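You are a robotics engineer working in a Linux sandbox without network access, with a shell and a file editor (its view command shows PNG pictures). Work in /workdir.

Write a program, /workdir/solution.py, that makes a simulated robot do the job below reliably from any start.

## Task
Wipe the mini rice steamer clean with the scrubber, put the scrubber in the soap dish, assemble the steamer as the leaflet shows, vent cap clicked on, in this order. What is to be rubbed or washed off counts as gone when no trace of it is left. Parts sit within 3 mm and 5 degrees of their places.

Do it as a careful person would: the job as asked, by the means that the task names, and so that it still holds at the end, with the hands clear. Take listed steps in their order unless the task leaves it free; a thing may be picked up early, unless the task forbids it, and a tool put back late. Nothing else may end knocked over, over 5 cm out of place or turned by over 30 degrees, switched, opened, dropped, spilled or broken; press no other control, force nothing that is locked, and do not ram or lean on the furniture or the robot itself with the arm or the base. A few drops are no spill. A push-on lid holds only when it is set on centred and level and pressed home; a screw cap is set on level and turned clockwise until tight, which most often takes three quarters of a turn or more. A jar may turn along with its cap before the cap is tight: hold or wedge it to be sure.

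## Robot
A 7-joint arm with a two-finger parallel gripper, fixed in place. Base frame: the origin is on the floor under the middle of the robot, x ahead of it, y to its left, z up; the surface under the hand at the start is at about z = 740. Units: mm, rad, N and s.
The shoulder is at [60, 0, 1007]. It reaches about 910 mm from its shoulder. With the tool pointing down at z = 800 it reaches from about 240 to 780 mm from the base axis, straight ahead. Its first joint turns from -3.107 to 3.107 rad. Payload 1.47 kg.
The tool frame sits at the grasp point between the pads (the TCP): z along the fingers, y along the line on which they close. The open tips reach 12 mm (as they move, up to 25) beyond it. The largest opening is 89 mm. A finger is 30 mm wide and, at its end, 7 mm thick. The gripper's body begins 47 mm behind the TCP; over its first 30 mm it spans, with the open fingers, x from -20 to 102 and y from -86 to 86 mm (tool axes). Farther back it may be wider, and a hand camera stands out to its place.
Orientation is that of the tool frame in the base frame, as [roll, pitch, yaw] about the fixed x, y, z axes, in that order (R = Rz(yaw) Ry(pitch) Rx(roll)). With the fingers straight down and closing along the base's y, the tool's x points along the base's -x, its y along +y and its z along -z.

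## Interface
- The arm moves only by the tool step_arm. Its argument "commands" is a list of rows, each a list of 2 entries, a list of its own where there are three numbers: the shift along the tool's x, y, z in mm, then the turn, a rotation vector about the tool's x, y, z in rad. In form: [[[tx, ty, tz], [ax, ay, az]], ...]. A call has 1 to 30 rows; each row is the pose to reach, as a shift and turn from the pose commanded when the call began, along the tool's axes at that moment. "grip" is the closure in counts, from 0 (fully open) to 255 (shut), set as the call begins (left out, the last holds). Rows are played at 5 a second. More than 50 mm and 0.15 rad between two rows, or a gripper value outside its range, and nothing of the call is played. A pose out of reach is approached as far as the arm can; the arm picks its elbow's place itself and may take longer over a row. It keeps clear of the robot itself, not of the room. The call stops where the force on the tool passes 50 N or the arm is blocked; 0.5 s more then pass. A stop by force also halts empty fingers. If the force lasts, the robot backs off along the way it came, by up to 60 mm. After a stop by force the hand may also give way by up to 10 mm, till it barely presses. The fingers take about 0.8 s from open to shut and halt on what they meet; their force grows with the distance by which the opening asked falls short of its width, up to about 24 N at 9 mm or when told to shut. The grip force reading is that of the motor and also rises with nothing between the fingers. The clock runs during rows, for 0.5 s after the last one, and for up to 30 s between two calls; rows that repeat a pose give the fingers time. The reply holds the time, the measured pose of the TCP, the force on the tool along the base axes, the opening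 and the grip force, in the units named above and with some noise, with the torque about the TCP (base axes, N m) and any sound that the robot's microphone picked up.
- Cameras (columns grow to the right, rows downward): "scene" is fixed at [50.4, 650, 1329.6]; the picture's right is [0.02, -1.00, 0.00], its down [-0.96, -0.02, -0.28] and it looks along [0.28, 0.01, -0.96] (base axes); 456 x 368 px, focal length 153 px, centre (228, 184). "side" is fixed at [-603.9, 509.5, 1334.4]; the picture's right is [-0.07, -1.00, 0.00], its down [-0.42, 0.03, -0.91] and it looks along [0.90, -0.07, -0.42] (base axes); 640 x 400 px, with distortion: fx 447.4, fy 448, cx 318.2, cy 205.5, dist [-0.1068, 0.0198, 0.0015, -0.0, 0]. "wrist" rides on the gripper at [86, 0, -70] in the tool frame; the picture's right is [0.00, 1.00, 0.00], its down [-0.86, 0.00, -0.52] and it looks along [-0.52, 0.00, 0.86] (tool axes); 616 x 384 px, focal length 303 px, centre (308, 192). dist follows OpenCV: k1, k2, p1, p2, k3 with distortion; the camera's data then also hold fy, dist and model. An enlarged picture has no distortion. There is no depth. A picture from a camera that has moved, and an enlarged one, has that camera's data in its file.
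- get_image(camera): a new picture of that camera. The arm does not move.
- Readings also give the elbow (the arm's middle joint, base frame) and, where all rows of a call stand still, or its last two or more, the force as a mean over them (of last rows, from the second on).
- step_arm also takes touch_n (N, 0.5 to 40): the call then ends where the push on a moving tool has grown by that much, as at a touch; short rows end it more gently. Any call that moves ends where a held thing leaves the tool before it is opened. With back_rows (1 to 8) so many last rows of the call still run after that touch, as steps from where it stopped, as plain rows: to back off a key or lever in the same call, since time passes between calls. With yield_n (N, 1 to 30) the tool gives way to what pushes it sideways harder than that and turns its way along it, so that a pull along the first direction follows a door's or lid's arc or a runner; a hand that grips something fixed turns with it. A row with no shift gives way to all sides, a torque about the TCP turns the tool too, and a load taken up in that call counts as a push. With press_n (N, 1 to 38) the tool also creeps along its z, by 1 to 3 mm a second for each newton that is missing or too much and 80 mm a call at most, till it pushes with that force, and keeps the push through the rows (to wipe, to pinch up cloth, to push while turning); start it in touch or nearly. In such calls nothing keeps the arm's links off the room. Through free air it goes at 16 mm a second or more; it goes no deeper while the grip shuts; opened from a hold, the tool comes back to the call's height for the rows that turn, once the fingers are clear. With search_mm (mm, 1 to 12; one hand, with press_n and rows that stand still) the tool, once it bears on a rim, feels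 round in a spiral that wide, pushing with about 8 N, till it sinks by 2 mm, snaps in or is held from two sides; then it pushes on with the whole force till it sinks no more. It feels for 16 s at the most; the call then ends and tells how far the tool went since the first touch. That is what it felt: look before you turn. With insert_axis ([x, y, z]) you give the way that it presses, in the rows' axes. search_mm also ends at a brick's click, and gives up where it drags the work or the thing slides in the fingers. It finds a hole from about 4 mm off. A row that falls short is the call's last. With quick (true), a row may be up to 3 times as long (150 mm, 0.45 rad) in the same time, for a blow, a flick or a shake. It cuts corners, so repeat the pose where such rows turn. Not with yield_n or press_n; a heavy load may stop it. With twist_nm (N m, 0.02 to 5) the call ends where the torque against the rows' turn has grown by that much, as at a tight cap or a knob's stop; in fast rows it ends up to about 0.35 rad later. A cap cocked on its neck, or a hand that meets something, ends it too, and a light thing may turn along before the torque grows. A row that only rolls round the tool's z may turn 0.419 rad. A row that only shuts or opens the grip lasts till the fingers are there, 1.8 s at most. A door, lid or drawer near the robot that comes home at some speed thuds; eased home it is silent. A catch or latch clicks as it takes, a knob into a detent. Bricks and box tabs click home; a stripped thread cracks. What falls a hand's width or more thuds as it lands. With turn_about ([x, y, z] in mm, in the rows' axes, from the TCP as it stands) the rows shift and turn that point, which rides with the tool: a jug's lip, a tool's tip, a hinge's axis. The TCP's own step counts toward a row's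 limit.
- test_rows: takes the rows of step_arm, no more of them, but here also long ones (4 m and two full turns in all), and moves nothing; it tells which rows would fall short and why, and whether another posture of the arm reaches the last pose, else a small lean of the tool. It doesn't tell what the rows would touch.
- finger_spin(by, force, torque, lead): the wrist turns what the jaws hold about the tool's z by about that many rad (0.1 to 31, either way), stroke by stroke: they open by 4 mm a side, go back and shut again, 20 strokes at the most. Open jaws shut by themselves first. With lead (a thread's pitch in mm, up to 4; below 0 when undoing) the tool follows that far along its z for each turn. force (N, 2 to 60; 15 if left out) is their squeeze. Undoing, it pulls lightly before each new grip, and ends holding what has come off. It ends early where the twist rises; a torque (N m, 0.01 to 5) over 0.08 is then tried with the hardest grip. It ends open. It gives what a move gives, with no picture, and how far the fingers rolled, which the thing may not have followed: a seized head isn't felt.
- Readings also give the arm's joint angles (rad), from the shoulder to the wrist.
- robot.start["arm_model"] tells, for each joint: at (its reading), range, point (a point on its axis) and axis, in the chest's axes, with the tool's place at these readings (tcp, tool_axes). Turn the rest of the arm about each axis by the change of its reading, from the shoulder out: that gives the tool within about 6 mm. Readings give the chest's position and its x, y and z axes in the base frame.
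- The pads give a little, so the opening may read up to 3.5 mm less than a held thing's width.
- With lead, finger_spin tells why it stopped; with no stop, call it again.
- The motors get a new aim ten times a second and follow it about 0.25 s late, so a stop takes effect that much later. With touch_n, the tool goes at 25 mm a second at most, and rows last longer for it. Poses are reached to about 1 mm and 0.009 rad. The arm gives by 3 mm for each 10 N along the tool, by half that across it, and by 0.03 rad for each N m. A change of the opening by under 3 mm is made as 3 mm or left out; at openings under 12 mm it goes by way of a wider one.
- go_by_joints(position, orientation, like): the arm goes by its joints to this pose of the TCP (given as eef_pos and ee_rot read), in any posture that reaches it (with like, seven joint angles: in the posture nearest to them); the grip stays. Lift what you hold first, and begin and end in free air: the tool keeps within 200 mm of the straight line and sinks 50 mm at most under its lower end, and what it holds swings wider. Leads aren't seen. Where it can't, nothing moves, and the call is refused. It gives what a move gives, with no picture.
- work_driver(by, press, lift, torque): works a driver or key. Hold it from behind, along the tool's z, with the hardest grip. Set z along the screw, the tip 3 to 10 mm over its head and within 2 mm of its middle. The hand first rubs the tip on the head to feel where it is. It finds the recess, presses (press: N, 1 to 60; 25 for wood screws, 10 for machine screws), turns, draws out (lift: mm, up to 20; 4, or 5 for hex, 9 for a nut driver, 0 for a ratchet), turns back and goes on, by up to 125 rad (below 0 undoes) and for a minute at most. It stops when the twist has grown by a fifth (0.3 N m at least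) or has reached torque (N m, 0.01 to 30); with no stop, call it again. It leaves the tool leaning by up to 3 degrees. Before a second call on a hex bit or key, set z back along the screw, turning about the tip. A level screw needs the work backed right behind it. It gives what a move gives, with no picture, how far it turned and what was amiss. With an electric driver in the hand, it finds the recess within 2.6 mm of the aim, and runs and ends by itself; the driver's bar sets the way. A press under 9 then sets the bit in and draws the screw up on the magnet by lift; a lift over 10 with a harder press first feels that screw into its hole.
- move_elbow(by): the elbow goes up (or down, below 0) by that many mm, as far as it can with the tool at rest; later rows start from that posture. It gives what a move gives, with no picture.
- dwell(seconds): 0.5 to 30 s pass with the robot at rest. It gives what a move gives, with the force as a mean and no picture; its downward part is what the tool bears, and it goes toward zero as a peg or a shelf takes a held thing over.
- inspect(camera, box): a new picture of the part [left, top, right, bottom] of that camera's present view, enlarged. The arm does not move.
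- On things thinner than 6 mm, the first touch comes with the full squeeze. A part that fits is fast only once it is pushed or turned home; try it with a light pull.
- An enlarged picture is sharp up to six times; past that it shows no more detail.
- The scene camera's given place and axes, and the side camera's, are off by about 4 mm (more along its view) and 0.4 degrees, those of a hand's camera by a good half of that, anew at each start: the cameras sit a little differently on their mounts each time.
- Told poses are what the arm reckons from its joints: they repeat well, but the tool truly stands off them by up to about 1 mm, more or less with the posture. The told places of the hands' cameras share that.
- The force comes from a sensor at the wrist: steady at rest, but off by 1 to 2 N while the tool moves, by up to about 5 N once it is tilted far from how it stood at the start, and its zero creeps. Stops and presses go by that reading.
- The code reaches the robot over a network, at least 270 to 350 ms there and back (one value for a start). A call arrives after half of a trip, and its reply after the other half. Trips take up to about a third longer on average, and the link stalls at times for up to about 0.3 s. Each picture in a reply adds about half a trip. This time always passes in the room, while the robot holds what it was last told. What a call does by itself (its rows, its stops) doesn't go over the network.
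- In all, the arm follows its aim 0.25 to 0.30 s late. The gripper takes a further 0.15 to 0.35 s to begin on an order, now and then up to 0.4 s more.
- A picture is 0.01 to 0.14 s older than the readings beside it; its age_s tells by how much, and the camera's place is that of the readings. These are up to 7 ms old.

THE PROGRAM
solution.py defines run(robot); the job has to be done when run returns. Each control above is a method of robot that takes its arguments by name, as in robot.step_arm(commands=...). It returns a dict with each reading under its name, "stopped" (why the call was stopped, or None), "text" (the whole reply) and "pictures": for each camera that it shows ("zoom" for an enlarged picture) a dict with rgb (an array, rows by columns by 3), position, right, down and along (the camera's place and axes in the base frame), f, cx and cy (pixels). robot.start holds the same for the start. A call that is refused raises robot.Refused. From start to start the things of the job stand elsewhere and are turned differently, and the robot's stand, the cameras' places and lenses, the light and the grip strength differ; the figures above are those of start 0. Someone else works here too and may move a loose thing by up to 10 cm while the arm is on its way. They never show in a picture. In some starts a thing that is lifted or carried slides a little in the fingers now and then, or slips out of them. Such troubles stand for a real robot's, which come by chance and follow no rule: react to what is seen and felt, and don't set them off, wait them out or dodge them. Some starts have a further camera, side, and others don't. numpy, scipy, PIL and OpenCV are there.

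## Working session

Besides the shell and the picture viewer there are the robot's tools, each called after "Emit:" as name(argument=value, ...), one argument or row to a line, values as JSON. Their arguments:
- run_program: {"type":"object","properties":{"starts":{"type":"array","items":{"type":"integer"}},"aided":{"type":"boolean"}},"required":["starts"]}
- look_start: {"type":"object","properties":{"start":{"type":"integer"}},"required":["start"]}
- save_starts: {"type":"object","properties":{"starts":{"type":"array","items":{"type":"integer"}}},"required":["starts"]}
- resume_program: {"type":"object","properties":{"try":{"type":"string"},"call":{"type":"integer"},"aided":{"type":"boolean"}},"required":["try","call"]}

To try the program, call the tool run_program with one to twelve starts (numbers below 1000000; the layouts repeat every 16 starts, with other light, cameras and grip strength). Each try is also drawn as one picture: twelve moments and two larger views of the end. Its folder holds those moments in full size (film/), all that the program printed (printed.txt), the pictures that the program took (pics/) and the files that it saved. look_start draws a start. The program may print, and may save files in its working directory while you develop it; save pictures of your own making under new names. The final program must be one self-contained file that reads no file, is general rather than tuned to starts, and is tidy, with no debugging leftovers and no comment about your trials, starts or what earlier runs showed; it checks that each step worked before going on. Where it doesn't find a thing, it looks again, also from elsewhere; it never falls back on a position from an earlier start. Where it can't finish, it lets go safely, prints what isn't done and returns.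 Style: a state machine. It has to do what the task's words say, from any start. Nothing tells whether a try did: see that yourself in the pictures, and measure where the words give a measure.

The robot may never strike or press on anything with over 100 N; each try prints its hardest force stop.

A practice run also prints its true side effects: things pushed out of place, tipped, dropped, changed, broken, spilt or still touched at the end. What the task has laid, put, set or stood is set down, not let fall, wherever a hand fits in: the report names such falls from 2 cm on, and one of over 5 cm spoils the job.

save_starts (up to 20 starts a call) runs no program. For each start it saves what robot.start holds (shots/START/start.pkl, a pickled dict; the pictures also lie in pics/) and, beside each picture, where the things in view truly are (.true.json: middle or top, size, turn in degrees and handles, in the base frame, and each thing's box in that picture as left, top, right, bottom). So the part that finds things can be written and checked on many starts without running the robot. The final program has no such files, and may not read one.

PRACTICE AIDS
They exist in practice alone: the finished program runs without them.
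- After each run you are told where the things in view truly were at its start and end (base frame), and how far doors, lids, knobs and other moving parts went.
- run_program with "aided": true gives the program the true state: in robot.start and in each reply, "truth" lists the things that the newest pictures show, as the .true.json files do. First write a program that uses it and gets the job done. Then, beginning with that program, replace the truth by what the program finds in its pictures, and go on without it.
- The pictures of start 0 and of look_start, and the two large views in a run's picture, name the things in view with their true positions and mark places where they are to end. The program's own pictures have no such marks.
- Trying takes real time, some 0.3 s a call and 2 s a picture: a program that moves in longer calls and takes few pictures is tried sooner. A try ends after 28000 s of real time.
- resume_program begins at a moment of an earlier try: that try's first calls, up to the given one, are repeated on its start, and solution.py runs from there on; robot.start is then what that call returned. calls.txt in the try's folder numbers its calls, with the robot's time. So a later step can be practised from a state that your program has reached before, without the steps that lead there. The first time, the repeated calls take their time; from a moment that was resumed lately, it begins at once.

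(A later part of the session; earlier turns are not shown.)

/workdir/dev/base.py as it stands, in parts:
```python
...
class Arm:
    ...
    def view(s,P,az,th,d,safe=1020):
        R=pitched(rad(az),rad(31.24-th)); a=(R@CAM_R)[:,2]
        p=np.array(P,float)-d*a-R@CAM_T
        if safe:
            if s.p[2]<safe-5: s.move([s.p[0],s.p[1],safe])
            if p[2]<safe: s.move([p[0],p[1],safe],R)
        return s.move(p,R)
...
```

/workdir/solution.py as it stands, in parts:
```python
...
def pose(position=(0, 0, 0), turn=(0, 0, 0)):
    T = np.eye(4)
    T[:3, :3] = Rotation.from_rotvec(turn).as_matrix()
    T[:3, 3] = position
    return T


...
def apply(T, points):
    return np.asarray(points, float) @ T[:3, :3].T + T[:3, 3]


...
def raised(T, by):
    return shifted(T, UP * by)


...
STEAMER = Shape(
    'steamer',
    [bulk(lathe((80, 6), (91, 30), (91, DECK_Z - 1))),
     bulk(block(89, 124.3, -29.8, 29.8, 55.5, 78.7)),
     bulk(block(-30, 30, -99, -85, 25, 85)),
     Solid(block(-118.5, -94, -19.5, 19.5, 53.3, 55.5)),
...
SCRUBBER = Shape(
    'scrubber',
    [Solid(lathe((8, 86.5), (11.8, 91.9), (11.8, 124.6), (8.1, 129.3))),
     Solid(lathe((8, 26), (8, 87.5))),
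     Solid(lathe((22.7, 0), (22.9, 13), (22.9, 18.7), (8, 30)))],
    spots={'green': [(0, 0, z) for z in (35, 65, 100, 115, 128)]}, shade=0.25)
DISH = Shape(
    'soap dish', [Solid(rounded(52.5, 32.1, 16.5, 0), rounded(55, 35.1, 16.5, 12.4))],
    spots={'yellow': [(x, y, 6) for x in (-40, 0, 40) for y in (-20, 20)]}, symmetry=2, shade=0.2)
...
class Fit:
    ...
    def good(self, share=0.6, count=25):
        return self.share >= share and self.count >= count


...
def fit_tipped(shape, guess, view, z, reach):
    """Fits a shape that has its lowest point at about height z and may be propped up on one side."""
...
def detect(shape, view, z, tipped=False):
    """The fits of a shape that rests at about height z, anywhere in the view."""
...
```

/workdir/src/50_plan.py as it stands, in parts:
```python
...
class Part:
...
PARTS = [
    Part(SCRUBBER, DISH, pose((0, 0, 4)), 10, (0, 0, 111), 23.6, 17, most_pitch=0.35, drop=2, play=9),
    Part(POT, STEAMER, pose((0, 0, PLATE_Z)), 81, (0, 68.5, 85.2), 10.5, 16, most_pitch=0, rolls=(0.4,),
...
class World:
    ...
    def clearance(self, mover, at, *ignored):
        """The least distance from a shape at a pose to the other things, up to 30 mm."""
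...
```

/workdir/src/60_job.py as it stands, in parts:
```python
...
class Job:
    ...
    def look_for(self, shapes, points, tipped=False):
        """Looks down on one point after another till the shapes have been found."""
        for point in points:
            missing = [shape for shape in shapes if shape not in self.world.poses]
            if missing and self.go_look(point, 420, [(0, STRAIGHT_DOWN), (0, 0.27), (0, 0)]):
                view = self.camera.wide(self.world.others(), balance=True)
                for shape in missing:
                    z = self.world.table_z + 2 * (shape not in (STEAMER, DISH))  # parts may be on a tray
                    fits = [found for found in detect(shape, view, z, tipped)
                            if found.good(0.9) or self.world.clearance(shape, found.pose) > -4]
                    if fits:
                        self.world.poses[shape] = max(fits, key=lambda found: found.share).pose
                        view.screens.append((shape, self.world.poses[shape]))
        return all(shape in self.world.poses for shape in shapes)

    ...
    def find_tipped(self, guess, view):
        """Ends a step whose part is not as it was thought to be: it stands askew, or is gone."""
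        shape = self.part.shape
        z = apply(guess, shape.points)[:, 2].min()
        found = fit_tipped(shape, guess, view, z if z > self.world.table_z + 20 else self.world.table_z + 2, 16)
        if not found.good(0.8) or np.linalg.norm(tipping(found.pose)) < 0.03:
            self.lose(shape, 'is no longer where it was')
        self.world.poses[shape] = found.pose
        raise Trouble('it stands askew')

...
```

```bash
cd /workdir && cat dev/hooks.py | head -120; ls runs | tail -20; sed -n 1,30p runs/037_start61/log.txt | cut -c1-200
```

```text
import pickle, os, sys, traceback, io
os.makedirs('ov',exist_ok=True); os.makedirs('st',exist_ok=True)
def overlay(v,items,txt=''):
    im=np.clip(v.rgb[...,::-1],0,255).astype(np.uint8).copy()
    for shape,where in items:
        p,q,n,ok=match(shape,where,v,0.8)
        if len(p):
            r=np.abs(misses(v,where,p,q,n))
            for u,o,e in zip(v.project(apply(where,p))[0],ok,r):
                cv2.circle(im,tuple(np.round(u*16).astype(int).tolist()),20,(0,255,0) if o and e<.6 else (255,0,255),-1,cv2.LINE_AA,4)
    cv2.putText(im,txt,(3,30),0,.5,(0,255,255),1); return im
_fit=fit; NF=[0]; RESUME=None; PATCH=None; STOP_AFTER=None
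TN={'scrubber':'scrubber','steamer':'mini rice steamer','soap dish':'wand dish','pot':'mini steamer pot','basket':'steam basket','sealing ring':'sealing ring','lid':'mini steamer lid','valve':'steam valve','drip cup':'drip cup','paddle holder':'paddle holder','paddle':'mini rice paddle','vent cap':'vent cap'}
def tr(shape):
    t=JOB.robot.truth.get(TN[shape.name])
    return '' if not t else 'T %s y%s t%s z%s'%(t.get('centre',t.get('top')),t.get('yaw'),t.get('tilt'),t.get('foot_top_z'))
def record(who,shape,guess,views,f,spread,reach,pivot):
    NF[0]+=1; d=inverse(guess)@f.pose; B=np.eye(4) if pivot is None else pivot
    name='%03d_%s_%s'%(NF[0],who,shape.name.split()[-1]); m=apply(f.pose,shape.middle)
    log('FIT',name,'%.2f n%d'%(f.share,f.count),m.round(1),'y%.1f t%.1f'%(np.degrees(yaw_of(f.pose)),np.degrees(tilt_of(f.pose))),'d',(B[:3,:3].T@(m-apply(guess,shape.middle))).round(1),np.degrees(B[:3,:3].T@guess[:3,:3]@turn_of(d)).round(1),tr(shape))
    cv2.imwrite('ov/'+name+'.jpg',overlay(views[-1],[(shape,f.pose)],'%.2f'%f.share),[1,92])
    v=views[-1]
    pickle.dump(dict(rgb=cv2.imencode('.png',np.clip(v.rgb,0,255).astype(np.uint8))[1],f=v.focal,c=v.centre,cam=v.camera,screens=[(s.name,w) for s,w in v.screens],shape=shape.name,guess=guess,pose=f.pose,spread=spread,reach=reach,pivot=pivot,gap=JOB.arm.gap,tool=JOB.arm.tool),open('ov/'+name+'.pkl','wb'))
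def fit(shape,guess,views,spread,reach,pivot=None):
    f=_fit(shape,guess,views,spread,reach,pivot); who=sys._getframe(1).f_code.co_name
    if who not in ('best_fit','<listcomp>'): record(who,shape,guess,views,f,spread,reach,pivot)
    return f
_best_fit=best_fit
def best_fit(shape,starts,view,spread,pivot=None):
    f=_best_fit(shape,starts,view,spread,pivot); who=sys._getframe(1).f_code.co_name
    if who!='fit_resting': record(who,shape,starts[0],[view],f,spread,3,pivot)
    return f
def debug_plate(view,rgb,red):
    NF[0]+=1; a=np.clip(rgb[::-1,:,::-1],0,255).astype(np.uint8); b=np.clip(red[::-1]*1500+100,0,255).astype(np.uint8)
    im=np.zeros((384,616+384,3),np.uint8); v=np.clip(view.rgb[...,::-1],0,255).astype(np.uint8)[:384,:616]; im[:v.shape[0],:v.shape[1]]=v
    im[:363,616:616+363]=cv2.resize(b,None,fx=3,fy=3)[...,None]
    cv2.imwrite('ov/%03d_plate.png'%NF[0],im); np.save('ov/%03d_plate.npy'%NF[0],rgb); log('PLATE',NF[0],'max %.3f'%red.max(),'bright %.0f'%rgb.max(),[int((red>t).sum()) for t in (.02,.03,.04,.05,.08)])
_print=print
def print(*a,**k):
    if 'file' not in k: _print('>>',*a,file=LOG)
    _print(*a,**k)
class _P(pickle.Pickler):
    def persistent_id(s,o):
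        if isinstance(o,Shape): return ('s',o.name)
        if isinstance(o,Part): return ('p',o.shape.name)
        if isinstance(o,Logged): return ('r','')
        if isinstance(o,State): return ('e',o.value)
        if type(o) in (Job,Arm,Chain,Camera,World,Solid): return ('o',type(o).__name__,id(o),_dump(o.__dict__) if id(o) not in SEEN and not SEEN.add(id(o)) else None)
SEEN=set()
def _dump(o):
    b=io.BytesIO(); _P(b).dump(o); return b.getvalue()
def _load(b,robot,memo):
    class U(pickle.Unpickler):
        def persistent_load(s,p):
            if p[0]=='s': return next(x for x in SHAPES if x.name==p[1])
            if p[0]=='p': return next(x for x in PARTS if x.shape.name==p[1])
            if p[0]=='r': return robot
            if p[0]=='e': return State(p[1])
            if p[2] not in memo: memo[p[2]]=object.__new__(globals()[p[1]])
            if p[3] is not None: memo[p[2]].__dict__.update(_load(p[3],robot,memo))
            return memo[p[2]]
    return U(io.BytesIO(b)).load()
for _s in State:
    if _s is State.DONE: continue
    def _w(f,name):
        def g(self):
            log('==',name,self.part.shape.name if self.part else '','call',self.robot.n)
            SEEN.clear()
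            if not os.path.exists('st/%d.pkl'%self.robot.n): open('st/%d.pkl'%self.robot.n,'wb').write(_dump((self,name)))
            try: r=f(self)
            except Exception as e: log('!!',repr(e) if isinstance(e,Trouble) else traceback.format_exc()); raise
            if name=='survey':
                log('   ','; '.join('%s %s %.0f'%(s.name,w[:3,3].round(0),np.degrees(yaw_of(w))) for s,w in self.world.poses.items()))
            if STOP_AFTER and STOP_AFTER(self,name): return State.DONE
            return r
        return g
    setattr(Job,_s.value,_w(getattr(Job,_s.value),_s.value))
def run(robot):
    global JOB
    R=Logged(robot)
    if RESUME:
        JOB,name=_load(open(RESUME,'rb').read(),R,{}); R.n=int(os.path.basename(RESUME)[:-4])
        if PATCH: PATCH(JOB)
        JOB.survey=lambda: (JOB.__dict__.pop('survey'), State(name))[1]; JOB.run()
    else:
        JOB=Job(R); JOB.run()
def debug(*a): log('##',JOB.part.shape.name if JOB.part else '',*a)
031_start56
032_start53
033_start53
034_start11
034_start44
034_start53
035_start44
036_start44
037_start57
037_start58
037_start59
037_start60
037_start61
037_start62
037_start63
037_start64
037_start65
037_start66
037_start67
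037_start68
== survey  call 0
  1 7s step_arm {'commands': 30} [409.0, 280.9, 1064.0] F [0.4, -0.4, 0.0] M [0.06, 0.06, 0.04] gap 88.7 gf 0.1   
  2 8s step_arm {'commands': 4} [418.6, 261.6, 1055.6] F [0.3, -0.6, -0.1] M [0.06, 0.06, 0.04] gap 88.7 gf 0.1   
  3 10s dwell {'seconds': 0.5} [419.0, 261.6, 1055.9] F [0.4, -0.7, 0.0] M [0.08, 0.07, 0.05] gap 88.7 gf 0.2   
  4 get_image {'camera': 'wrist'}
  5 16s step_arm {'commands': 17} [438.5, 364.8, 987.6] F [0.0, -0.5, -0.2] M [0.04, -0.01, 0.02] gap 88.7 gf 0.1   
  6 17s dwell {'seconds': 0.5} [438.3, 364.8, 987.5] F [0.3, -0.6, -0.3] M [0.05, 0.01, 0.02] gap 88.7 gf 0.1   
  7 get_image {'camera': 'wrist'}
  8 19s move_elbow {'by': 150} [438.4, 364.9, 987.6] F [-0.1, -0.4, -0.4] M [0.02, -0.04, 0.03] gap 88.7 gf 0.1   out of reach, approached as far as the arm can: row 1
  9 21s step_arm {'commands': 9} [478.2, 307.7, 989.2] F [0.1, -0.7, -0.4] M [0.09, 0.02, 0.0] gap 88.7 gf 0.0   
  10 23s dwell {'seconds': 0.5} [478.1, 307.8, 989.0] F [0.1, -0.5, -0.3] M [0.06, 0.01, 0.0] gap 88.7 gf 0.1   
  11 get_image {'camera': 'wrist'}
  12 30s step_arm {'commands': 30} [445.9, 349.0, 988.8] F [-0.1, -0.6, -0.1] M [0.08, -0.01, 0.0] gap 88.7 gf 0.0   
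  13 33s step_arm {'commands': 9} [434.6, 361.3, 989.0] F [0.1, -0.5, 0.2] M [0.08, 0.01, 0.0] gap 88.7 gf 0.0   
  14 35s go_by_joints {} [435.1, 360.8, 989.0] F [0.0, -0.1, 0.0] M [0.01, 0.0, -0.01] gap 88.7 gf 0.0 q [ 0.74  0.16  0.02  1.79 -0.    1.2  -1.69]  
  15 36s dwell {'seconds': 0.5} [435.2, 360.8, 988.8] F [0.0, -0.3, -0.1] M [0.02, 0.0, 0.0] gap 88.7 gf 0.1   
  16 get_image {'camera': 'wrist'}
  17 43s step_arm {'commands': 26} [434.7, 315.0, 988.6] F [0.2, -0.8, 0.2] M [0.07, 0.02, 0.05] gap 88.7 gf 0.1   
  18 44s dwell {'seconds': 0.5} [434.8, 315.1, 988.8] F [0.0, -0.3, -0.1] M [0.04, -0.01, 0.02] gap 88.7 gf 0.2   
  19 get_image {'camera': 'wrist'}
FIT 001_calibrate_steamer 0.92 n211 [458.2 340.9 810.7] y-55.1 t0.0 d [ 0.5  0.3 -0.4] [ 0.   0.  -0.2] T [463.0, 339.0, 812.0] y-55.0 t0 z[740.0, 884.0]
FIT 002_calibrate_steamer 0.90 n198 [459.  340.5 811.7] y-54.9 t0.0 d [-0.7 -0.   0.6] [ 0.   0.  -0.1] T [463.0, 339.0, 812.0] y-55.0 t0 z[740.0, 884.0]
FIT 003_calibrate_steamer 0.97 n192 [463.  343.1 811.6] y-54.8 t0.0 d [-0.7  0.6  0.5] [0.  0.  0.1] T [463.0, 339.0, 812.0] y-55.0 t0 z[740.0, 884.0]
FIT 004_calibrate_steamer 0.94 n211 [461.7 338.6 811.1] y-54.9 t0.0 d [-0.  0. -0.] [ 0.  0. -0.] T [463.0, 339.0, 812.0] y-55.0 t0 z[740.0, 884.0]
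FIT 005_calibrate_steamer 0.92 n819 [461.2 341.4 809.6] y-55.0 t0.0 d [ 0. -0.  0.] [0. 0. 0.] T [463.0, 339.0, 812.0] y-55.0 t0 z[740.0, 884.0]
  20 48s step_arm {'commands': 3} [418.9, 258.4, 1056.6] F [-0.3, -0.5, -0.1] M [0.05, -0.05, 0.01] gap 88.7 gf 0.0   
  21 49s dwell {'seconds': 0.5} [419.1, 258.7, 1057.1] F [0.0, -0.1, 0.1] M [0.0, 0.01, 0.0] gap 88.7 gf 0.1   
  22 get_image {'camera': 'wrist'}
  23 63s step_arm {'commands': 10} [218.0, 484.3, 1057.8] F [0.2, -0.3, 0.3] M [0.02, 0.03, 0.03] gap 88.7 gf 0.0   
  24 65s dwell {'seconds': 0.5} [218.6, 483.8, 1057.7] F [0.5, 0.0, 0.3] M [-0.02, 0.06, 0.04] gap 88.7 gf 0.1   
```

```bash
cd /workdir && for d in runs/037_*; do echo -n "$d: "; grep -h "FIT 005_calibrate" $d/log.txt | awk '{printf "%s %s %s %s | ", $5,$6,$7,$8}'; grep -o "soap dish \[[^]]*\]" $d/log.txt | head -1 | tr '\n' ' '; grep "## scrubber" $d/log.txt | cut -c1-60 | tr '\n' ' '; echo; done
```

```text
runs/037_start57: [408.7 434.6 810.5] y-44.3 | soap dish [301. 320. 743.] ## scrubber short by -0.2 ## scrubber away 1.5,0.3 [-1.3 -0.4  4.3] [-0.  -0.2  0. ] 1 
runs/037_start58: [337. 451.3 810. ] | soap dish [228. 297. 743.] ## scrubber short by -0.9 ## scrubber away 0.4,0.0 [0.4 0.3 4. ] [ 0.1  0.  -0. ] 1.0 
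runs/037_start59: [338.1 452.1 809.5] y-42.8 | soap dish [198. 342. 742.] ## scrubber short by -0.4 ## scrubber away 0.8,0.8 [ 0.6 -0.6  4.8] [ 0. -0. -0.] 1.0 
runs/037_start60: [428.7 451.7 810.3] y-42.5 | soap dish [277. 353. 744.] ## scrubber short by -3.0 ## scrubber away 0.5,-1.7 [ 0.3 -0.3  2.3] [0.1 0.  0. ] 1.0 
runs/037_start61: [461.2 341.4 809.6] y-55.0 | soap dish [318. 216. 744.] ## scrubber short by -3.9 ## scrubber away 0.7,-3.1 [-0.6 -0.5  0.9] [ 0.   0.1 -0. ]  ## scrubber short by -4.1 ## scrubber away 1.2,-2.8 [-1.4 -0.3  1.2] [-0.2  0.  -0. ]  
runs/037_start62: [386. 475.8 809.8] y-44.6 | soap dish [243. 352. 742.] ## scrubber short by 2.3 ## scrubber away 0.8,0.6 [0.  0.8 4.6] [-0.1 -0.   0. ] 1.0 
runs/037_start63: [458.4 351.4 809.2] y-43.2 | soap dish [361. 183. 741.] ## scrubber short by -0.7 ## scrubber away 1.3,0.3 [-1.4 -0.3  4.3] [ 0.2  0.  -0. ] 0 
runs/037_start64: [392.9 485.9 810.6] y-39.0 | soap dish [260. 344. 743.] ## scrubber short by 2.2 ## scrubber away 0.5,0.3 [0.3 0.6 4.3] [ 0.  -0.1  0. ] 0.99 
runs/037_start65: [469. 68.1 809.3] y-90.2 | soap dish [279.  95. 743.] ## scrubber short by -2.1 ## scrubber away 0.9,-1.1 [ 0.8 -0.5  2.9] [ 0.1 -0.1 -0. ]  
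runs/037_start66: [522.2 14.7 810.3] y-97.0 | soap dish [337.  11. 745.] ## scrubber short by -3.3 ## scrubber away 0.5,-2.0 [-0.5 -0.   2. ] [0. 0. 0.] 0.99 
runs/037_start67: [421.2 440.4 809. ] | soap dish [304. 307. 741.] ## scrubber short by 0.1 ## scrubber away 1.1,0.8 [ 1.1 -0.1  4.8] [-0.  0. -0.] 1.0 
runs/037_start68: [417.3 447.2 809.4] y-46.3 | soap dish [342. 275. 741.] ## scrubber short by -0.7 ## scrubber away 0.6,0.2 [-0.6 -0.4  4.2] [ 0.1 -0.  -0. ] 1 
```

```bash
cd /workdir && for d in runs/037_*; do echo "$d: $(grep -h 'FIT 005_calibrate' $d/log.txt | grep -o '\[[^]]*\]' | head -1)  dish: $(grep 'measure_base_dish' $d/log.txt | sed 's/.* n[0-9]* \(\[[^]]*\]\).*/\1/' | tr '\n' ' ') scr: $(grep 'check_scrubber' $d/log.txt | sed 's/.* n[0-9]* \(\[[^]]*\]\).*/\1/' | tr '\n' ' ')"; done
```

```text
runs/037_start57: [408.7 434.6 810.5]  dish: [300.2 318.4 748.3] [300.2 318.2 747.8]  scr: [298.7 318.6 810.6] 
runs/037_start58: [337.  451.3 810. ]  dish: [226.1 296.5 749.4] [226.1 296.5 748.9] [226.4 296.5 748.1]  scr: [226.  296.7 810.5] 
runs/037_start59: [338.1 452.1 809.5]  dish: [197.  342.3 747.2] [196.9 342.  746.5]  scr: [197.1 342.8 809.8] 
runs/037_start60: [428.7 451.7 810.3]  dish: [274.4 352.1 750.4] [274.6 352.4 750.3]  scr: [274.7 352.9 811. ] 
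runs/037_start61: [461.2 341.4 809.6]  dish: [316.5 214.4 750.2] [316.4 214.3 750. ] [316.3 214.2 749.9] [316.2 214.3 749.8]  scr: [317.  214.5 809.4] [317.4 214.  809.4] 
runs/037_start62: [386.  475.8 809.8]  dish: [242.  351.9 747.4] [242.1 351.7 747. ]  scr: [241.4 352.1 810.1] 
runs/037_start63: [458.4 351.4 809.2]  dish: [359.9 183.  746.6] [359.6 183.  746.5]  scr: [360.9 182.9 809.3] 
runs/037_start64: [392.9 485.9 810.6]  dish: [257.1 344.1 748.5] [257.3 344.5 748. ]  scr: [257.  345.  810.7] 
runs/037_start65: [469.   68.1 809.3]  dish: [277.2  95.8 748.6] [276.9  95.9 748. ]  scr: [277.8  96.1 809.4] 
runs/037_start66: [522.2  14.7 810.3]  dish: [335.4   9.8 750.4] [335.6   9.9 749.9]  scr: [335.6   9.4 810.4] 
runs/037_start67: [421.2 440.4 809. ]  dish: [304.4 305.6 746.6] [304.6 305.4 746.1]  scr: [303.6 305.9 809.3] 
runs/037_start68: [417.3 447.2 809.4]  dish: [341.8 273.9 747. ] [342.  273.6 746.7]  scr: [342.6 273.7 809.3] 
```

```bash
cd /workdir && python - <<'EOF'
import re
p='src/60_job.py'; s=open(p).read()
a="""                    z = self.world.table_z + 2 * (shape not in (STEAMER, DISH))  # parts may be on a tray
                    fits = [found for found in detect(shape, view, z, tipped)
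                            if found.good(0.9) or self.world.clearance(shape, found.pose) > -4]
                    if fits:
                        self.world.poses[shape] = max(fits, key=lambda found: found.share).pose
                        view.screens.append((shape, self.world.poses[shape]))
"""
b="""                    z = self.world.table_z + 2 * (shape is not STEAMER)
                    fits = [found for found in detect(shape, view, z, tipped)
                            if found.good(0.9) or self.world.clearance(shape, found.pose) > -4]
                    if fits:
                        where = max(fits, key=lambda found: found.share).pose
                        if shape is DISH:  # too flat to show its height, and never on a tray
                            where = raised(where, z - where[2, 3])
                        self.world.poses[shape] = where
                        view.screens.append((shape, where))
"""
assert s.count(a)==1; s=s.replace(a,b)
a="""        z = apply(guess, shape.points)[:, 2].min()
        found = fit_tipped(shape, guess, view, z if z > self.world.table_z + 20 else self.world.table_z + 2, 16)
"""
b="""        lowest, table_z = apply(guess, shape.points)[:, 2].min(), self.world.table_z
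        found = fit_tipped(shape, guess, view, lowest if lowest > table_z + 20 else table_z + 2, 16)
"""
assert s.count(a)==1; s=s.replace(a,b)
open(p,'w').write(s)
p='src/50_plan.py'; s=open(p).read()
a="Part(SCRUBBER, DISH, pose((0, 0, 4)), 10,"
assert s.count(a)==1; s=s.replace(a,"Part(SCRUBBER, DISH, pose((0, 0, 5)), 10,")
open(p,'w').write(s)
EOF
./mk.sh final; awk 'length>110 {print FILENAME": "FNR": "length}' solution.py; grep -n "debug" solution.py; ./mk.sh; cat dev/logged.py | head -60
```

```text
np.set_printoptions(precision=2,suppress=True,linewidth=200)
LOG=open('log.txt','w',buffering=1)
def log(*a): print(*a,file=LOG)
class Logged:
    def __init__(s,r): s._r=r; s.start=r.start; s.Refused=r.Refused; s.n=0; s.truth={}; s.pics=0
    def __getattr__(s,name):
        f=getattr(s._r,name)
        def call(**k):
            o={a:(len(b) if a=='commands' else b) for a,b in k.items() if a not in('position','orientation','like')}
            try: r=f(**k)
            except s.Refused as e: log('  REFUSED',name,o,e,k.get('position'),k.get('like')); raise
            s.n+=1
            for t in r.get('truth') or []: s.truth[t['name']]=t
            if 'eef_pos' in r:
                extra=[l for l in r['text'].split('\n') if l.split(':')[0] not in ('time','eef_pos','ee_rot','force','torque','finger_gap','grip_force','joint angles','elbow','mean force',"joints allow a turn about the tool's z of",'chest position','chest axes') and l.strip()]
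                log('  %d %.0fs'%(s.n,r['time']),name,o,r['eef_pos'],'F',r['force'],'M',r['torque'],'gap',r['finger_gap'],'gf',r['grip_force'],('q %s'%np.array(r['joint angles']) if name=='go_by_joints' or r['stopped'] else ''),'STOP' if r['stopped'] else '',' | '.join(extra)[:330])
            else: log('  %d'%s.n,name,o)
            return r
        return call
```

Emit:
run_program(
  starts=[69,70,71,72,73,74,75,76,77,78,79,80],
  aided=true,
)

```text
start 69: the program ran to its end; ended at 1095 s after 530 calls; force stops 0; side effects: none; picture: runs/038_start69/film.png
truly, at the start (base frame, mm): scrubber middle [541.0, 105.0, 809.0], turned 91.0 degrees; mini rice steamer middle [451.0, -85.0, 812.0], turned -92.0 degrees; wand dish top [276.0, -47.0, 744.0], turned -76.0 degrees; mini steamer pot middle [307.0, 149.0, 787.0], turned 91.0 degrees; steam basket middle [327.0, -447.0, 761.0], turned 87.0 degrees; sealing ring middle [513.0, -363.0, 752.0], turned 87.0 degrees; mini steamer lid middle [476.0, 248.0, 776.0], turned 29.0 degrees; steam valve middle [338.0, 290.0, 754.0], turned 91.0 degrees; drip cup middle [296.0, -197.0, 764.0], turned 99.0 degrees; paddle holder middle [260.0, 285.0, 771.0], turned -14.0 degrees; mini rice paddle middle [505.0, -503.0, 750.0], turned 36.0 degrees; vent cap middle [350.0, -333.0, 757.0], turned -126.0 degrees; soap dish middle [276.0, -47.0, 747.0], turned -76.0 degrees; leaflet middle [774.0, -76.0, 873.0], turned -91.0 degrees
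truly, at the end (base frame, mm): scrubber middle [276.0, -47.0, 809.0], turned -60.0 degrees; mini rice steamer middle [451.0, -85.0, 812.0], turned -92.0 degrees; wand dish top [276.0, -47.0, 744.0], turned -76.0 degrees; mini steamer pot middle [451.0, -81.0, 829.0], turned 134.0 degrees; steam basket middle [452.0, -80.0, 858.0], turned 130.0 degrees; sealing ring middle [451.0, -83.0, 870.0], turned 114.0 degrees; mini steamer lid middle [458.0, -83.0, 903.0], turned -92.0 degrees; steam valve middle [493.0, -83.0, 911.0], turned 45.0 degrees; drip cup middle [447.0, -189.0, 824.0], turned 88.0 degrees; paddle holder middle [454.0, 25.0, 823.0], turned -92.0 degrees; mini rice paddle middle [454.0, 29.0, 880.0], turned -92.0 degrees; vent cap middle [493.0, -84.0, 915.0], turned -98.0 degrees; dish tray middle [401.0, 206.0, 746.0], turned -89.0 degrees; soap dish middle [276.0, -47.0, 747.0], turned -76.0 degrees; leaflet middle [774.0, -76.0, 873.0], turned -91.0 degrees
pick (pot): the pot is no longer where it was
pick (paddle holder): the paddle holder is no longer where it was
pick (paddle): stopped in row 7: the held thing left the tool; the commanded pose is now the measured one
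The steamer is clean and assembled.

start 70: the program ran to its end; ended at 827 s after 423 calls; force stops 0; side effects: none; picture: runs/038_start70/film.png
truly, at the start (base frame, mm): scrubber middle [546.0, 150.0, 809.0], turned 88.0 degrees; mini rice steamer middle [472.0, -35.0, 812.0], turned -87.0 degrees; wand dish top [280.0, -13.0, 744.0], turned -15.0 degrees; mini steamer pot middle [315.0, 207.0, 787.0], turned 88.0 degrees; steam basket middle [330.0, -398.0, 761.0], turned 85.0 degrees; sealing ring middle [519.0, -319.0, 752.0], turned 85.0 degrees; mini steamer lid middle [489.0, 296.0, 776.0], turned 26.0 degrees; steam valve middle [354.0, 345.0, 754.0], turned 88.0 degrees; drip cup middle [322.0, -233.0, 768.0], turned 52.0 degrees; paddle holder middle [275.0, 345.0, 771.0], turned -17.0 degrees; mini rice paddle middle [507.0, -459.0, 750.0], turned 33.0 degrees; vent cap middle [383.0, -283.0, 757.0], turned 85.0 degrees
truly, at the end (base frame, mm): scrubber middle [280.0, -13.0, 809.0], turned 134.0 degrees; mini rice steamer middle [472.0, -35.0, 812.0], turned -87.0 degrees; wand dish top [280.0, -13.0, 744.0], turned -15.0 degrees; mini steamer pot middle [470.0, -31.0, 829.0], turned 0.0 degrees; steam basket middle [472.0, -31.0, 858.0], turned 147.0 degrees; sealing ring middle [471.0, -32.0, 870.0], turned 118.0 degrees; mini steamer lid middle [478.0, -32.0, 903.0], turned -87.0 degrees; steam valve middle [514.0, -30.0, 911.0], turned 44.0 degrees; drip cup middle [477.0, -140.0, 824.0], turned 93.0 degrees; paddle holder middle [466.0, 75.0, 823.0], turned -88.0 degrees; mini rice paddle middle [466.0, 78.0, 880.0], turned -88.0 degrees; vent cap middle [513.0, -30.0, 915.0], turned 118.0 degrees; dish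 tray middle [413.0, 258.0, 746.0], turned -92.0 degrees; soap dish middle [280.0, -13.0, 747.0], turned -15.0 degrees; leaflet middle [779.0, -21.0, 873.0], turned -79.0 degrees
The steamer is clean and assembled.

start 71: the program ran to its end; ended at 783 s after 402 calls; force stops 0; side effects: none; picture: runs/038_start71/film.png
truly, at the start (base frame, mm): scrubber middle [637.0, 195.0, 809.0], turned 88.0 degrees; mini rice steamer middle [514.0, 14.0, 812.0], turned -87.0 degrees; wand dish top [347.0, 52.0, 744.0], turned -94.0 degrees; mini steamer pot middle [406.0, 251.0, 787.0], turned 88.0 degrees; steam basket middle [367.0, -349.0, 761.0], turned 90.0 degrees; sealing ring middle [548.0, -254.0, 752.0], turned 90.0 degrees; mini steamer lid middle [579.0, 341.0, 776.0], turned 26.0 degrees; steam valve middle [444.0, 390.0, 754.0], turned 88.0 degrees; drip cup middle [352.0, -121.0, 764.0], turned 137.0 degrees; paddle holder middle [365.0, 389.0, 771.0], turned -17.0 degrees; mini rice paddle middle [548.0, -394.0, 750.0], turned 39.0 degrees; vent cap middle [395.0, -235.0, 757.0], turned 7.0 degrees; soap dish middle [347.0, 52.0, 747.0], turned -94.0 degrees
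truly, at the end (base frame, mm): scrubber middle [348.0, 53.0, 809.0], turned 130.0 degrees; mini rice steamer middle [514.0, 14.0, 812.0], turned -87.0 degrees; wand dish top [347.0, 52.0, 744.0], turned -94.0 degrees; mini steamer pot middle [512.0, 17.0, 829.0], turned 1.0 degrees; steam basket middle [513.0, 17.0, 858.0], turned 138.0 degrees; sealing ring middle [514.0, 16.0, 870.0], turned 108.0 degrees; mini steamer lid middle [520.0, 17.0, 903.0], turned -88.0 degrees; steam valve middle [555.0, 17.0, 911.0], turned 48.0 degrees; drip cup middle [518.0, -91.0, 824.0], turned 93.0 degrees; paddle holder middle [507.0, 123.0, 823.0], turned -88.0 degrees; mini rice paddle middle [508.0, 127.0, 880.0], turned -87.0 degrees; vent cap middle [555.0, 18.0, 915.0], turned 24.0 degrees; soap dish middle [347.0, 52.0, 747.0], turned -94.0 degrees; dish tray middle [503.0, 303.0, 746.0], turned -92.0 degrees; leaflet middle [842.0, -85.0, 873.0], turned -88.0 degrees
The steamer is clean and assembled.

start 72: the program ran to its end; ended at 892 s after 434 calls; force stops 0; side effects: none; picture: runs/038_start72/film.png
truly, at the start (base frame, mm): scrubber middle [282.0, 625.0, 809.0], turned 127.0 degrees; mini rice steamer middle [353.0, 438.0, 812.0], turned -45.0 degrees; wand dish top [257.0, 283.0, 744.0], turned 46.0 degrees; mini steamer pot middle [67.0, 522.0, 787.0], turned 127.0 degrees; steam basket middle [514.0, 82.0, 761.0], turned 133.0 degrees; sealing ring middle [583.0, 275.0, 752.0], turned 133.0 degrees; mini steamer lid middle [145.0, 701.0, 776.0], turned 65.0 degrees; steam valve middle [10.0, 654.0, 754.0], turned 127.0 degrees; drip cup middle [386.0, 198.0, 768.0], turned -33.0 degrees; paddle holder middle [-51.0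, 604.0, 771.0], turned 22.0 degrees; mini rice paddle middle [678.0, 172.0, 750.0], turned 81.0 degrees; vent cap middle [475.0, 198.0, 757.0], turned -49.0 degrees; dish tray middle [549.0, 189.0, 746.0], turned -47.0 degrees; soap dish middle [257.0, 283.0, 747.0], turned 46.0 degrees
truly, at the end (base frame, mm): scrubber middle [257.0, 284.0, 809.0], turned -159.0 degrees; mini rice steamer middle [440.0, 486.0, 812.0], turned -48.0 degrees; wand dish top [257.0, 283.0, 744.0], turned 46.0 degrees; mini steamer pot middle [438.0, 488.0, 829.0], turned 34.0 degrees; steam basket middle [438.0, 490.0, 858.0], turned 175.0 degrees; sealing ring middle [438.0, 488.0, 870.0], turned 174.0 degrees; mini steamer lid middle [443.0, 492.0, 903.0], turned -47.0 degrees; steam valve middle [469.0, 516.0, 911.0], turned 107.0 degrees; drip cup middle [510.0, 409.0, 824.0], turned -48.0 degrees; paddle holder middle [366.0, 568.0, 823.0], turned -48.0 degrees; mini rice paddle middle [365.0, 572.0, 880.0], turned 133.0 degrees; vent cap middle [469.0, 516.0, 915.0], turned -21.0 degrees; leaflet middle [600.0, 670.0, 873.0], turned -53.0 degrees; dish tray middle [110.0, 623.0, 746.0], turned -53.0 degrees; soap dish middle [257.0, 283.0, 747.0], turned 46.0 degrees
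survey (start): the steamer does not show clearly
The steamer is clean and assembled.

start 73: the program ran to its end; ended at 905 s after 452 calls; force stops 0; side effects: none; picture: runs/038_start73/film.png
truly, at the start (base frame, mm): scrubber middle [348.0, 634.0, 809.0], turned 133.0 degrees; mini rice steamer middle [411.0, 431.0, 812.0], turned -45.0 degrees; wand dish top [299.0, 317.0, 744.0], turned -43.0 degrees; mini steamer pot middle [145.0, 509.0, 787.0], turned 133.0 degrees; steam basket middle [571.0, 67.0, 761.0], turned 133.0 degrees; sealing ring middle [651.0, 249.0, 752.0], turned 133.0 degrees; mini steamer lid middle [204.0, 695.0, 776.0], turned 71.0 degrees; steam valve middle [74.0, 634.0, 754.0], turned 133.0 degrees; drip cup middle [442.0, 176.0, 768.0], turned 131.0 degrees; paddle holder middle [19.0, 578.0, 771.0], turned 28.0 degrees; mini rice paddle middle [734.0, 158.0, 750.0], turned 81.0 degrees; vent cap middle [521.0, 185.0, 757.0], turned 133.0 degrees
truly, at the end (base frame, mm): scrubber middle [299.0, 316.0, 809.0], turned -170.0 degrees; mini rice steamer middle [411.0, 431.0, 812.0], turned -45.0 degrees; wand dish top [299.0, 317.0, 744.0], turned -43.0 degrees; mini steamer pot middle [407.0, 433.0, 829.0], turned 60.0 degrees; steam basket middle [408.0, 434.0, 858.0], turned 179.0 degrees; sealing ring middle [408.0, 433.0, 870.0], turned 163.0 degrees; mini steamer lid middle [413.0, 438.0, 903.0], turned -44.0 degrees; steam valve middle [438.0, 463.0, 911.0], turned 91.0 degrees; drip cup middle [486.0, 358.0, 824.0], turned 136.0 degrees; paddle holder middle [332.0, 509.0, 823.0], turned -45.0 degrees; mini rice paddle middle [330.0, 511.0, 880.0], turned -45.0 degrees; vent cap middle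 [438.0, 463.0, 916.0], turned 179.0 degrees; dish tray middle [177.0, 614.0, 746.0], turned -47.0 degrees; soap dish middle [299.0, 317.0, 747.0], turned -43.0 degrees; leaflet middle [720.0, 587.0, 873.0], turned -38.0 degrees
The steamer is clean and assembled.

start 74: the program ran to its end; ended at 800 s after 416 calls; force stops 0; side effects: none; picture: runs/038_start74/film.png
truly, at the start (base frame, mm): scrubber middle [276.0, 641.0, 809.0], turned 135.0 degrees; mini rice steamer middle [339.0, 454.0, 812.0], turned 44.0 degrees; wand dish top [227.0, 297.0, 744.0], turned 121.0 degrees; mini steamer pot middle [78.0, 509.0, 787.0], turned 135.0 degrees; steam basket middle [510.0, 72.0, 761.0], turned 135.0 degrees; sealing ring middle [571.0, 268.0, 752.0], turned 135.0 degrees; mini steamer lid middle [130.0, 697.0, 776.0], turned 73.0 degrees; steam valve middle [2.0, 631.0, 754.0], turned 135.0 degrees; drip cup middle [391.0, 288.0, 764.0], turned 135.0 degrees; paddle holder middle [-51.0, 573.0, 771.0], turned 30.0 degrees; mini rice paddle middle [670.0, 169.0, 750.0], turned 84.0 degrees; vent cap middle [456.0, 188.0, 757.0], turned 135.0 degrees; soap dish middle [227.0, 297.0, 747.0], turned 121.0 degrees
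truly, at the end (base frame, mm): scrubber middle [227.0, 297.0, 809.0], turned -163.0 degrees; mini rice steamer middle [339.0, 454.0, 812.0], turned 44.0 degrees; wand dish top [227.0, 297.0, 744.0], turned 121.0 degrees; mini steamer pot middle [338.0, 451.0, 829.0], turned 74.0 degrees; steam basket middle [338.0, 452.0, 858.0], turned 179.0 degrees; sealing ring middle [338.0, 452.0, 870.0], turned 165.0 degrees; mini steamer lid middle [333.0, 456.0, 903.0], turned 44.0 degrees; steam valve middle [309.0, 480.0, 911.0], turned 105.0 degrees; drip cup middle [415.0, 527.0, 824.0], turned -135.0 degrees; paddle holder middle [260.0, 377.0, 823.0], turned 44.0 degrees; mini rice paddle middle [258.0, 373.0, 880.0], turned 44.0 degrees; vent cap middle [309.0, 481.0, 916.0], turned 165.0 degrees; soap dish middle [227.0, 297.0, 747.0], turned 121.0 degrees; dish tray middle [106.0, 615.0, 746.0], turned -45.0 degrees; dish tray middle [540.0, 181.0, 746.0], turned -45.0 degrees
The steamer is clean and assembled.

start 75: the program ran to its end; ended at 849 s after 435 calls; force stops 0; side effects: none; picture: runs/038_start75/film.png
truly, at the start (base frame, mm): scrubber middle [276.0, 641.0, 809.0], turned 135.0 degrees; mini rice steamer middle [341.0, 451.0, 812.0], turned -43.0 degrees; wand dish top [197.0, 342.0, 744.0], turned 125.0 degrees; mini steamer pot middle [78.0, 509.0, 787.0], turned 135.0 degrees; steam basket middle [508.0, 49.0, 761.0], turned -116.0 degrees; sealing ring middle [566.0, 271.0, 752.0], turned 135.0 degrees; mini steamer lid middle [130.0, 697.0, 776.0], turned 73.0 degrees; steam valve middle [2.0, 631.0, 754.0], turned 135.0 degrees; drip cup middle [298.0, 226.0, 764.0], turned -142.0 degrees; paddle holder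 middle [-51.0, 573.0, 771.0], turned 30.0 degrees; mini rice paddle middle [666.0, 172.0, 750.0], turned 84.0 degrees; vent cap middle [382.0, 128.0, 757.0], turned 40.0 degrees; dish tray middle [536.0, 183.0, 746.0], turned -45.0 degrees
truly, at the end (base frame, mm): scrubber middle [197.0, 342.0, 809.0], turned -174.0 degrees; mini rice steamer middle [341.0, 451.0, 812.0], turned -43.0 degrees; wand dish top [197.0, 342.0, 744.0], turned 125.0 degrees; mini steamer pot middle [337.0, 452.0, 829.0], turned 47.0 degrees; steam basket middle [339.0, 452.0, 858.0], turned -54.0 degrees; sealing ring middle [338.0, 452.0, 870.0], turned 168.0 degrees; mini steamer lid middle [344.0, 456.0, 903.0], turned -43.0 degrees; steam valve middle [367.0, 482.0, 911.0], turned 108.0 degrees; drip cup middle [417.0, 379.0, 824.0], turned 137.0 degrees; paddle holder middle [259.0, 525.0, 823.0], turned -43.0 degrees; mini rice paddle middle [255.0, 529.0, 880.0], turned -43.0 degrees; vent cap middle [367.0, 482.0, 915.0], turned 88.0 degrees; dish tray middle [106.0, 615.0, 746.0], turned -45.0 degrees; soap dish middle [197.0, 342.0, 747.0], turned 125.0 degrees; leaflet middle [537.0, 712.0, 873.0], turned -42.0 degrees
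pick (pot): the pot is no longer where it was
The steamer is clean and assembled.

start 76: the program ran to its end; ended at 788 s after 413 calls; force stops 0; side effects: none; picture: runs/038_start76/film.png
truly, at the start (base frame, mm): scrubber middle [348.0, 628.0, 809.0], turned 134.0 degrees; mini rice steamer middle [431.0, 450.0, 812.0], turned -43.0 degrees; wand dish top [275.0, 352.0, 744.0], turned -41.0 degrees; mini steamer pot middle [149.0, 499.0, 787.0], turned 134.0 degrees; steam basket middle [599.0, 60.0, 761.0], turned 141.0 degrees; sealing ring middle [639.0, 260.0, 752.0], turned 141.0 degrees; mini steamer lid middle [203.0, 687.0, 776.0], turned 72.0 degrees; steam valve middle [74.0, 623.0, 754.0], turned 134.0 degrees; drip cup middle [342.0, 249.0, 764.0], turned -97.0 degrees; paddle holder middle [20.0, 565.0, 771.0], turned 29.0 degrees; mini rice paddle middle [748.0, 173.0, 750.0], turned 90.0 degrees; vent cap middle [533.0, 169.0, 757.0], turned 141.0 degrees; soap dish middle [275.0, 352.0, 747.0], turned -41.0 degrees
truly, at the end (base frame, mm): scrubber middle [276.0, 352.0, 809.0], turned 171.0 degrees; mini rice steamer middle [431.0, 450.0, 812.0], turned -43.0 degrees; wand dish top [275.0, 352.0, 744.0], turned -41.0 degrees; mini steamer pot middle [429.0, 452.0, 829.0], turned 63.0 degrees; steam basket middle [430.0, 453.0, 858.0], turned -176.0 degrees; sealing ring middle [429.0, 452.0, 870.0], turned 174.0 degrees; mini steamer lid middle [433.0, 457.0, 903.0], turned -42.0 degrees; steam valve middle [457.0, 482.0, 911.0], turned 94.0 degrees; drip cup middle [509.0, 380.0, 824.0], turned 137.0 degrees; paddle holder middle [350.0, 524.0, 823.0], turned -42.0 degrees; mini rice paddle middle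 [346.0, 527.0, 880.0], turned -42.0 degrees; vent cap middle [457.0, 483.0, 915.0], turned -166.0 degrees; soap dish middle [275.0, 352.0, 747.0], turned -41.0 degrees; dish tray middle [178.0, 605.0, 746.0], turned -46.0 degrees; leaflet middle [727.0, 624.0, 873.0], turned -62.0 degrees
The steamer is clean and assembled.

start 77: the program ran to its end; ended at 808 s after 417 calls; force stops 0; side effects: none; picture: runs/038_start77/film.png
truly, at the start (base frame, mm): scrubber middle [382.0, 535.0, 809.0], turned 135.0 degrees; mini rice steamer middle [463.0, 339.0, 812.0], turned -55.0 degrees; wand dish top [316.0, 214.0, 744.0], turned 156.0 degrees; mini steamer pot middle [184.0, 403.0, 787.0], turned 135.0 degrees; steam basket middle [635.0, -48.0, 761.0], turned 137.0 degrees; sealing ring middle [688.0, 149.0, 752.0], turned 137.0 degrees; mini steamer lid middle [236.0, 591.0, 776.0], turned 73.0 degrees; steam valve middle [108.0, 525.0, 754.0], turned 135.0 degrees; drip cup middle [435.0, 108.0, 764.0], turned -100.0 degrees; paddle holder middle [55.0, 467.0, 771.0], turned 30.0 degrees; mini rice paddle middle [791.0, 54.0, 750.0], turned 86.0 degrees; vent cap middle [516.0, 12.0, 757.0], turned -50.0 degrees; dish tray middle [212.0, 509.0, 746.0], turned -45.0 degrees
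truly, at the end (base frame, mm): scrubber middle [316.0, 214.0, 809.0], turned -9.0 degrees; mini rice steamer middle [463.0, 340.0, 812.0], turned -55.0 degrees; wand dish top [316.0, 214.0, 744.0], turned 156.0 degrees; mini steamer pot middle [459.0, 343.0, 829.0], turned 51.0 degrees; steam basket middle [459.0, 345.0, 858.0], turned 173.0 degrees; sealing ring middle [460.0, 341.0, 870.0], turned 158.0 degrees; mini steamer lid middle [466.0, 344.0, 903.0], turned -55.0 degrees; steam valve middle [495.0, 365.0, 911.0], turned 80.0 degrees; drip cup middle [523.0, 254.0, 824.0], turned 125.0 degrees; paddle holder middle [399.0, 429.0, 823.0], turned -54.0 degrees; mini rice paddle middle [397.0, 432.0, 880.0], turned -54.0 degrees; vent cap middle [495.0, 364.0, 915.0], turned 0.0 degrees; dish tray middle [212.0, 509.0, 746.0], turned -45.0 degrees; soap dish middle [316.0, 214.0, 747.0], turned 156.0 degrees; leaflet middle [740.0, 596.0, 873.0], turned -54.0 degrees
The steamer is clean and assembled.

start 78: the program ran to its end; ended at 855 s after 423 calls; force stops 0; side effects: none; picture: runs/038_start78/film.png
truly, at the start (base frame, mm): scrubber middle [331.0, 682.0, 809.0], turned 131.0 degrees; mini rice steamer middle [388.0, 474.0, 812.0], turned -45.0 degrees; wand dish top [242.0, 351.0, 744.0], turned -121.0 degrees; mini steamer pot middle [124.0, 565.0, 787.0], turned 131.0 degrees; steam basket middle [546.0, 97.0, 761.0], turned 135.0 degrees; sealing ring middle [606.0, 293.0, 752.0], turned 135.0 degrees; mini steamer lid middle [190.0, 749.0, 776.0], turned 69.0 degrees; steam valve middle [58.0, 693.0, 754.0], turned 131.0 degrees; drip cup middle [332.0, 263.0, 764.0], turned 86.0 degrees; paddle holder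 middle [0.0, 639.0, 771.0], turned 26.0 degrees; mini rice paddle middle [706.0, 195.0, 750.0], turned 84.0 degrees; vent cap middle [491.0, 212.0, 757.0], turned 135.0 degrees
truly, at the end (base frame, mm): scrubber middle [241.0, 352.0, 809.0], turned -171.0 degrees; mini rice steamer middle [388.0, 474.0, 812.0], turned -45.0 degrees; wand dish top [242.0, 351.0, 744.0], turned -121.0 degrees; mini steamer pot middle [386.0, 475.0, 829.0], turned 39.0 degrees; steam basket middle [386.0, 477.0, 858.0], turned 180.0 degrees; sealing ring middle [385.0, 475.0, 870.0], turned 179.0 degrees; mini steamer lid middle [390.0, 479.0, 903.0], turned -45.0 degrees; steam valve middle [415.0, 504.0, 911.0], turned 103.0 degrees; drip cup middle [462.0, 400.0, 824.0], turned -46.0 degrees; paddle holder middle [311.0, 551.0, 823.0], turned -44.0 degrees; mini rice paddle middle [307.0, 555.0, 880.0], turned -45.0 degrees; vent cap middle [415.0, 504.0, 915.0], turned 164.0 degrees; dish tray middle [160.0, 669.0, 746.0], turned -49.0 degrees; soap dish middle [242.0, 351.0, 747.0], turned -121.0 degrees; leaflet middle [569.0, 746.0, 873.0], turned -49.0 degrees
The steamer is clean and assembled.

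start 79: the program ran to its end; ended at 837 s after 436 calls; force stops 0; side effects: none; picture: runs/038_start79/film.png
truly, at the start (base frame, mm): scrubber middle [382.0, 535.0, 809.0], turned 135.0 degrees; mini rice steamer middle [461.0, 350.0, 812.0], turned -43.0 degrees; wand dish top [360.0, 183.0, 744.0], turned -17.0 degrees; mini steamer pot middle [184.0, 403.0, 787.0], turned 135.0 degrees; steam basket middle [622.0, -11.0, 761.0], turned 128.0 degrees; sealing ring middle [707.0, 175.0, 752.0], turned 128.0 degrees; mini steamer lid middle [236.0, 591.0, 776.0], turned 73.0 degrees; steam valve middle [108.0, 525.0, 754.0], turned 135.0 degrees; drip cup middle [522.0, 91.0, 768.0], turned 49.0 degrees; paddle holder middle [55.0, 467.0, 771.0], turned 30.0 degrees; mini rice paddle middle [793.0, 65.0, 750.0], turned 76.0 degrees; vent cap middle [582.0, 110.0, 757.0], turned 128.0 degrees
truly, at the end (base frame, mm): scrubber middle [360.0, 183.0, 809.0], turned 14.0 degrees; mini rice steamer middle [461.0, 350.0, 812.0], turned -43.0 degrees; wand dish top [360.0, 183.0, 744.0], turned -17.0 degrees; mini steamer pot middle [457.0, 352.0, 829.0], turned 62.0 degrees; steam basket middle [459.0, 352.0, 858.0], turned 175.0 degrees; sealing ring middle [458.0, 351.0, 870.0], turned 145.0 degrees; mini steamer lid middle [464.0, 356.0, 903.0], turned -43.0 degrees; steam valve middle [489.0, 382.0, 911.0], turned 91.0 degrees; drip cup middle [536.0, 278.0, 824.0], turned -44.0 degrees; paddle holder middle [381.0, 425.0, 823.0], turned -43.0 degrees; mini rice paddle middle [377.0, 428.0, 880.0], turned -43.0 degrees; vent cap middle [488.0, 382.0, 915.0], turned 145.0 degrees; dish tray middle [212.0, 509.0, 746.0],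 turned -45.0 degrees; soap dish middle [360.0, 183.0, 747.0], turned -17.0 degrees; leaflet middle [723.0, 590.0, 873.0], turned -35.0 degrees
pick (pot): the pot is no longer where it was
The steamer is clean and assembled.

start 80: the program ran to its end; ended at 853 s after 432 calls; force stops 0; side effects: none; picture: runs/038_start80/film.png
truly, at the start (base frame, mm): scrubber middle [350.0, 709.0, 809.0], turned 135.0 degrees; mini rice steamer middle [396.0, 485.0, 812.0], turned -40.0 degrees; wand dish top [257.0, 344.0, 744.0], turned -133.0 degrees; mini steamer pot middle [151.0, 579.0, 787.0], turned 135.0 degrees; steam basket middle [561.0, 122.0, 761.0], turned 134.0 degrees; sealing ring middle [619.0, 320.0, 752.0], turned -46.0 degrees; mini steamer lid middle [205.0, 767.0, 776.0], turned 73.0 degrees; steam valve middle [76.0, 702.0, 754.0], turned 135.0 degrees; drip cup middle [332.0, 267.0, 764.0], turned -31.0 degrees; paddle holder middle [23.0, 644.0, 771.0], turned 30.0 degrees; mini rice paddle middle [722.0, 217.0, 750.0], turned 84.0 degrees; vent cap middle [508.0, 238.0, 757.0], turned 134.0 degrees; soap dish middle [257.0, 344.0, 747.0], turned -133.0 degrees
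truly, at the end (base frame, mm): scrubber middle [257.0, 345.0, 809.0], turned -163.0 degrees; mini rice steamer middle [396.0, 485.0, 812.0], turned -40.0 degrees; wand dish top [257.0, 344.0, 744.0], turned -133.0 degrees; mini steamer pot middle [392.0, 486.0, 829.0], turned 65.0 degrees; steam basket middle [392.0, 488.0, 858.0], turned 170.0 degrees; sealing ring middle [392.0, 487.0, 870.0], turned 2.0 degrees; mini steamer lid middle [397.0, 491.0, 903.0], turned -41.0 degrees; steam valve middle [420.0, 518.0, 911.0], turned 109.0 degrees; drip cup middle [476.0, 418.0, 824.0], turned -40.0 degrees; paddle holder middle [311.0, 554.0, 823.0], turned -40.0 degrees; mini rice paddle middle [307.0, 557.0, 880.0], turned -40.0 degrees; vent cap middle [420.0, 518.0, 915.0], turned 169.0 degrees; dish tray middle [180.0, 685.0, 746.0], turned -45.0 degrees; soap dish middle [257.0, 344.0, 747.0], turned -133.0 degrees; leaflet middle [684.0, 663.0, 873.0], turned -33.0 degrees
pick (sealing ring): the sealing ring is no longer where it was
The steamer is clean and assembled.
```

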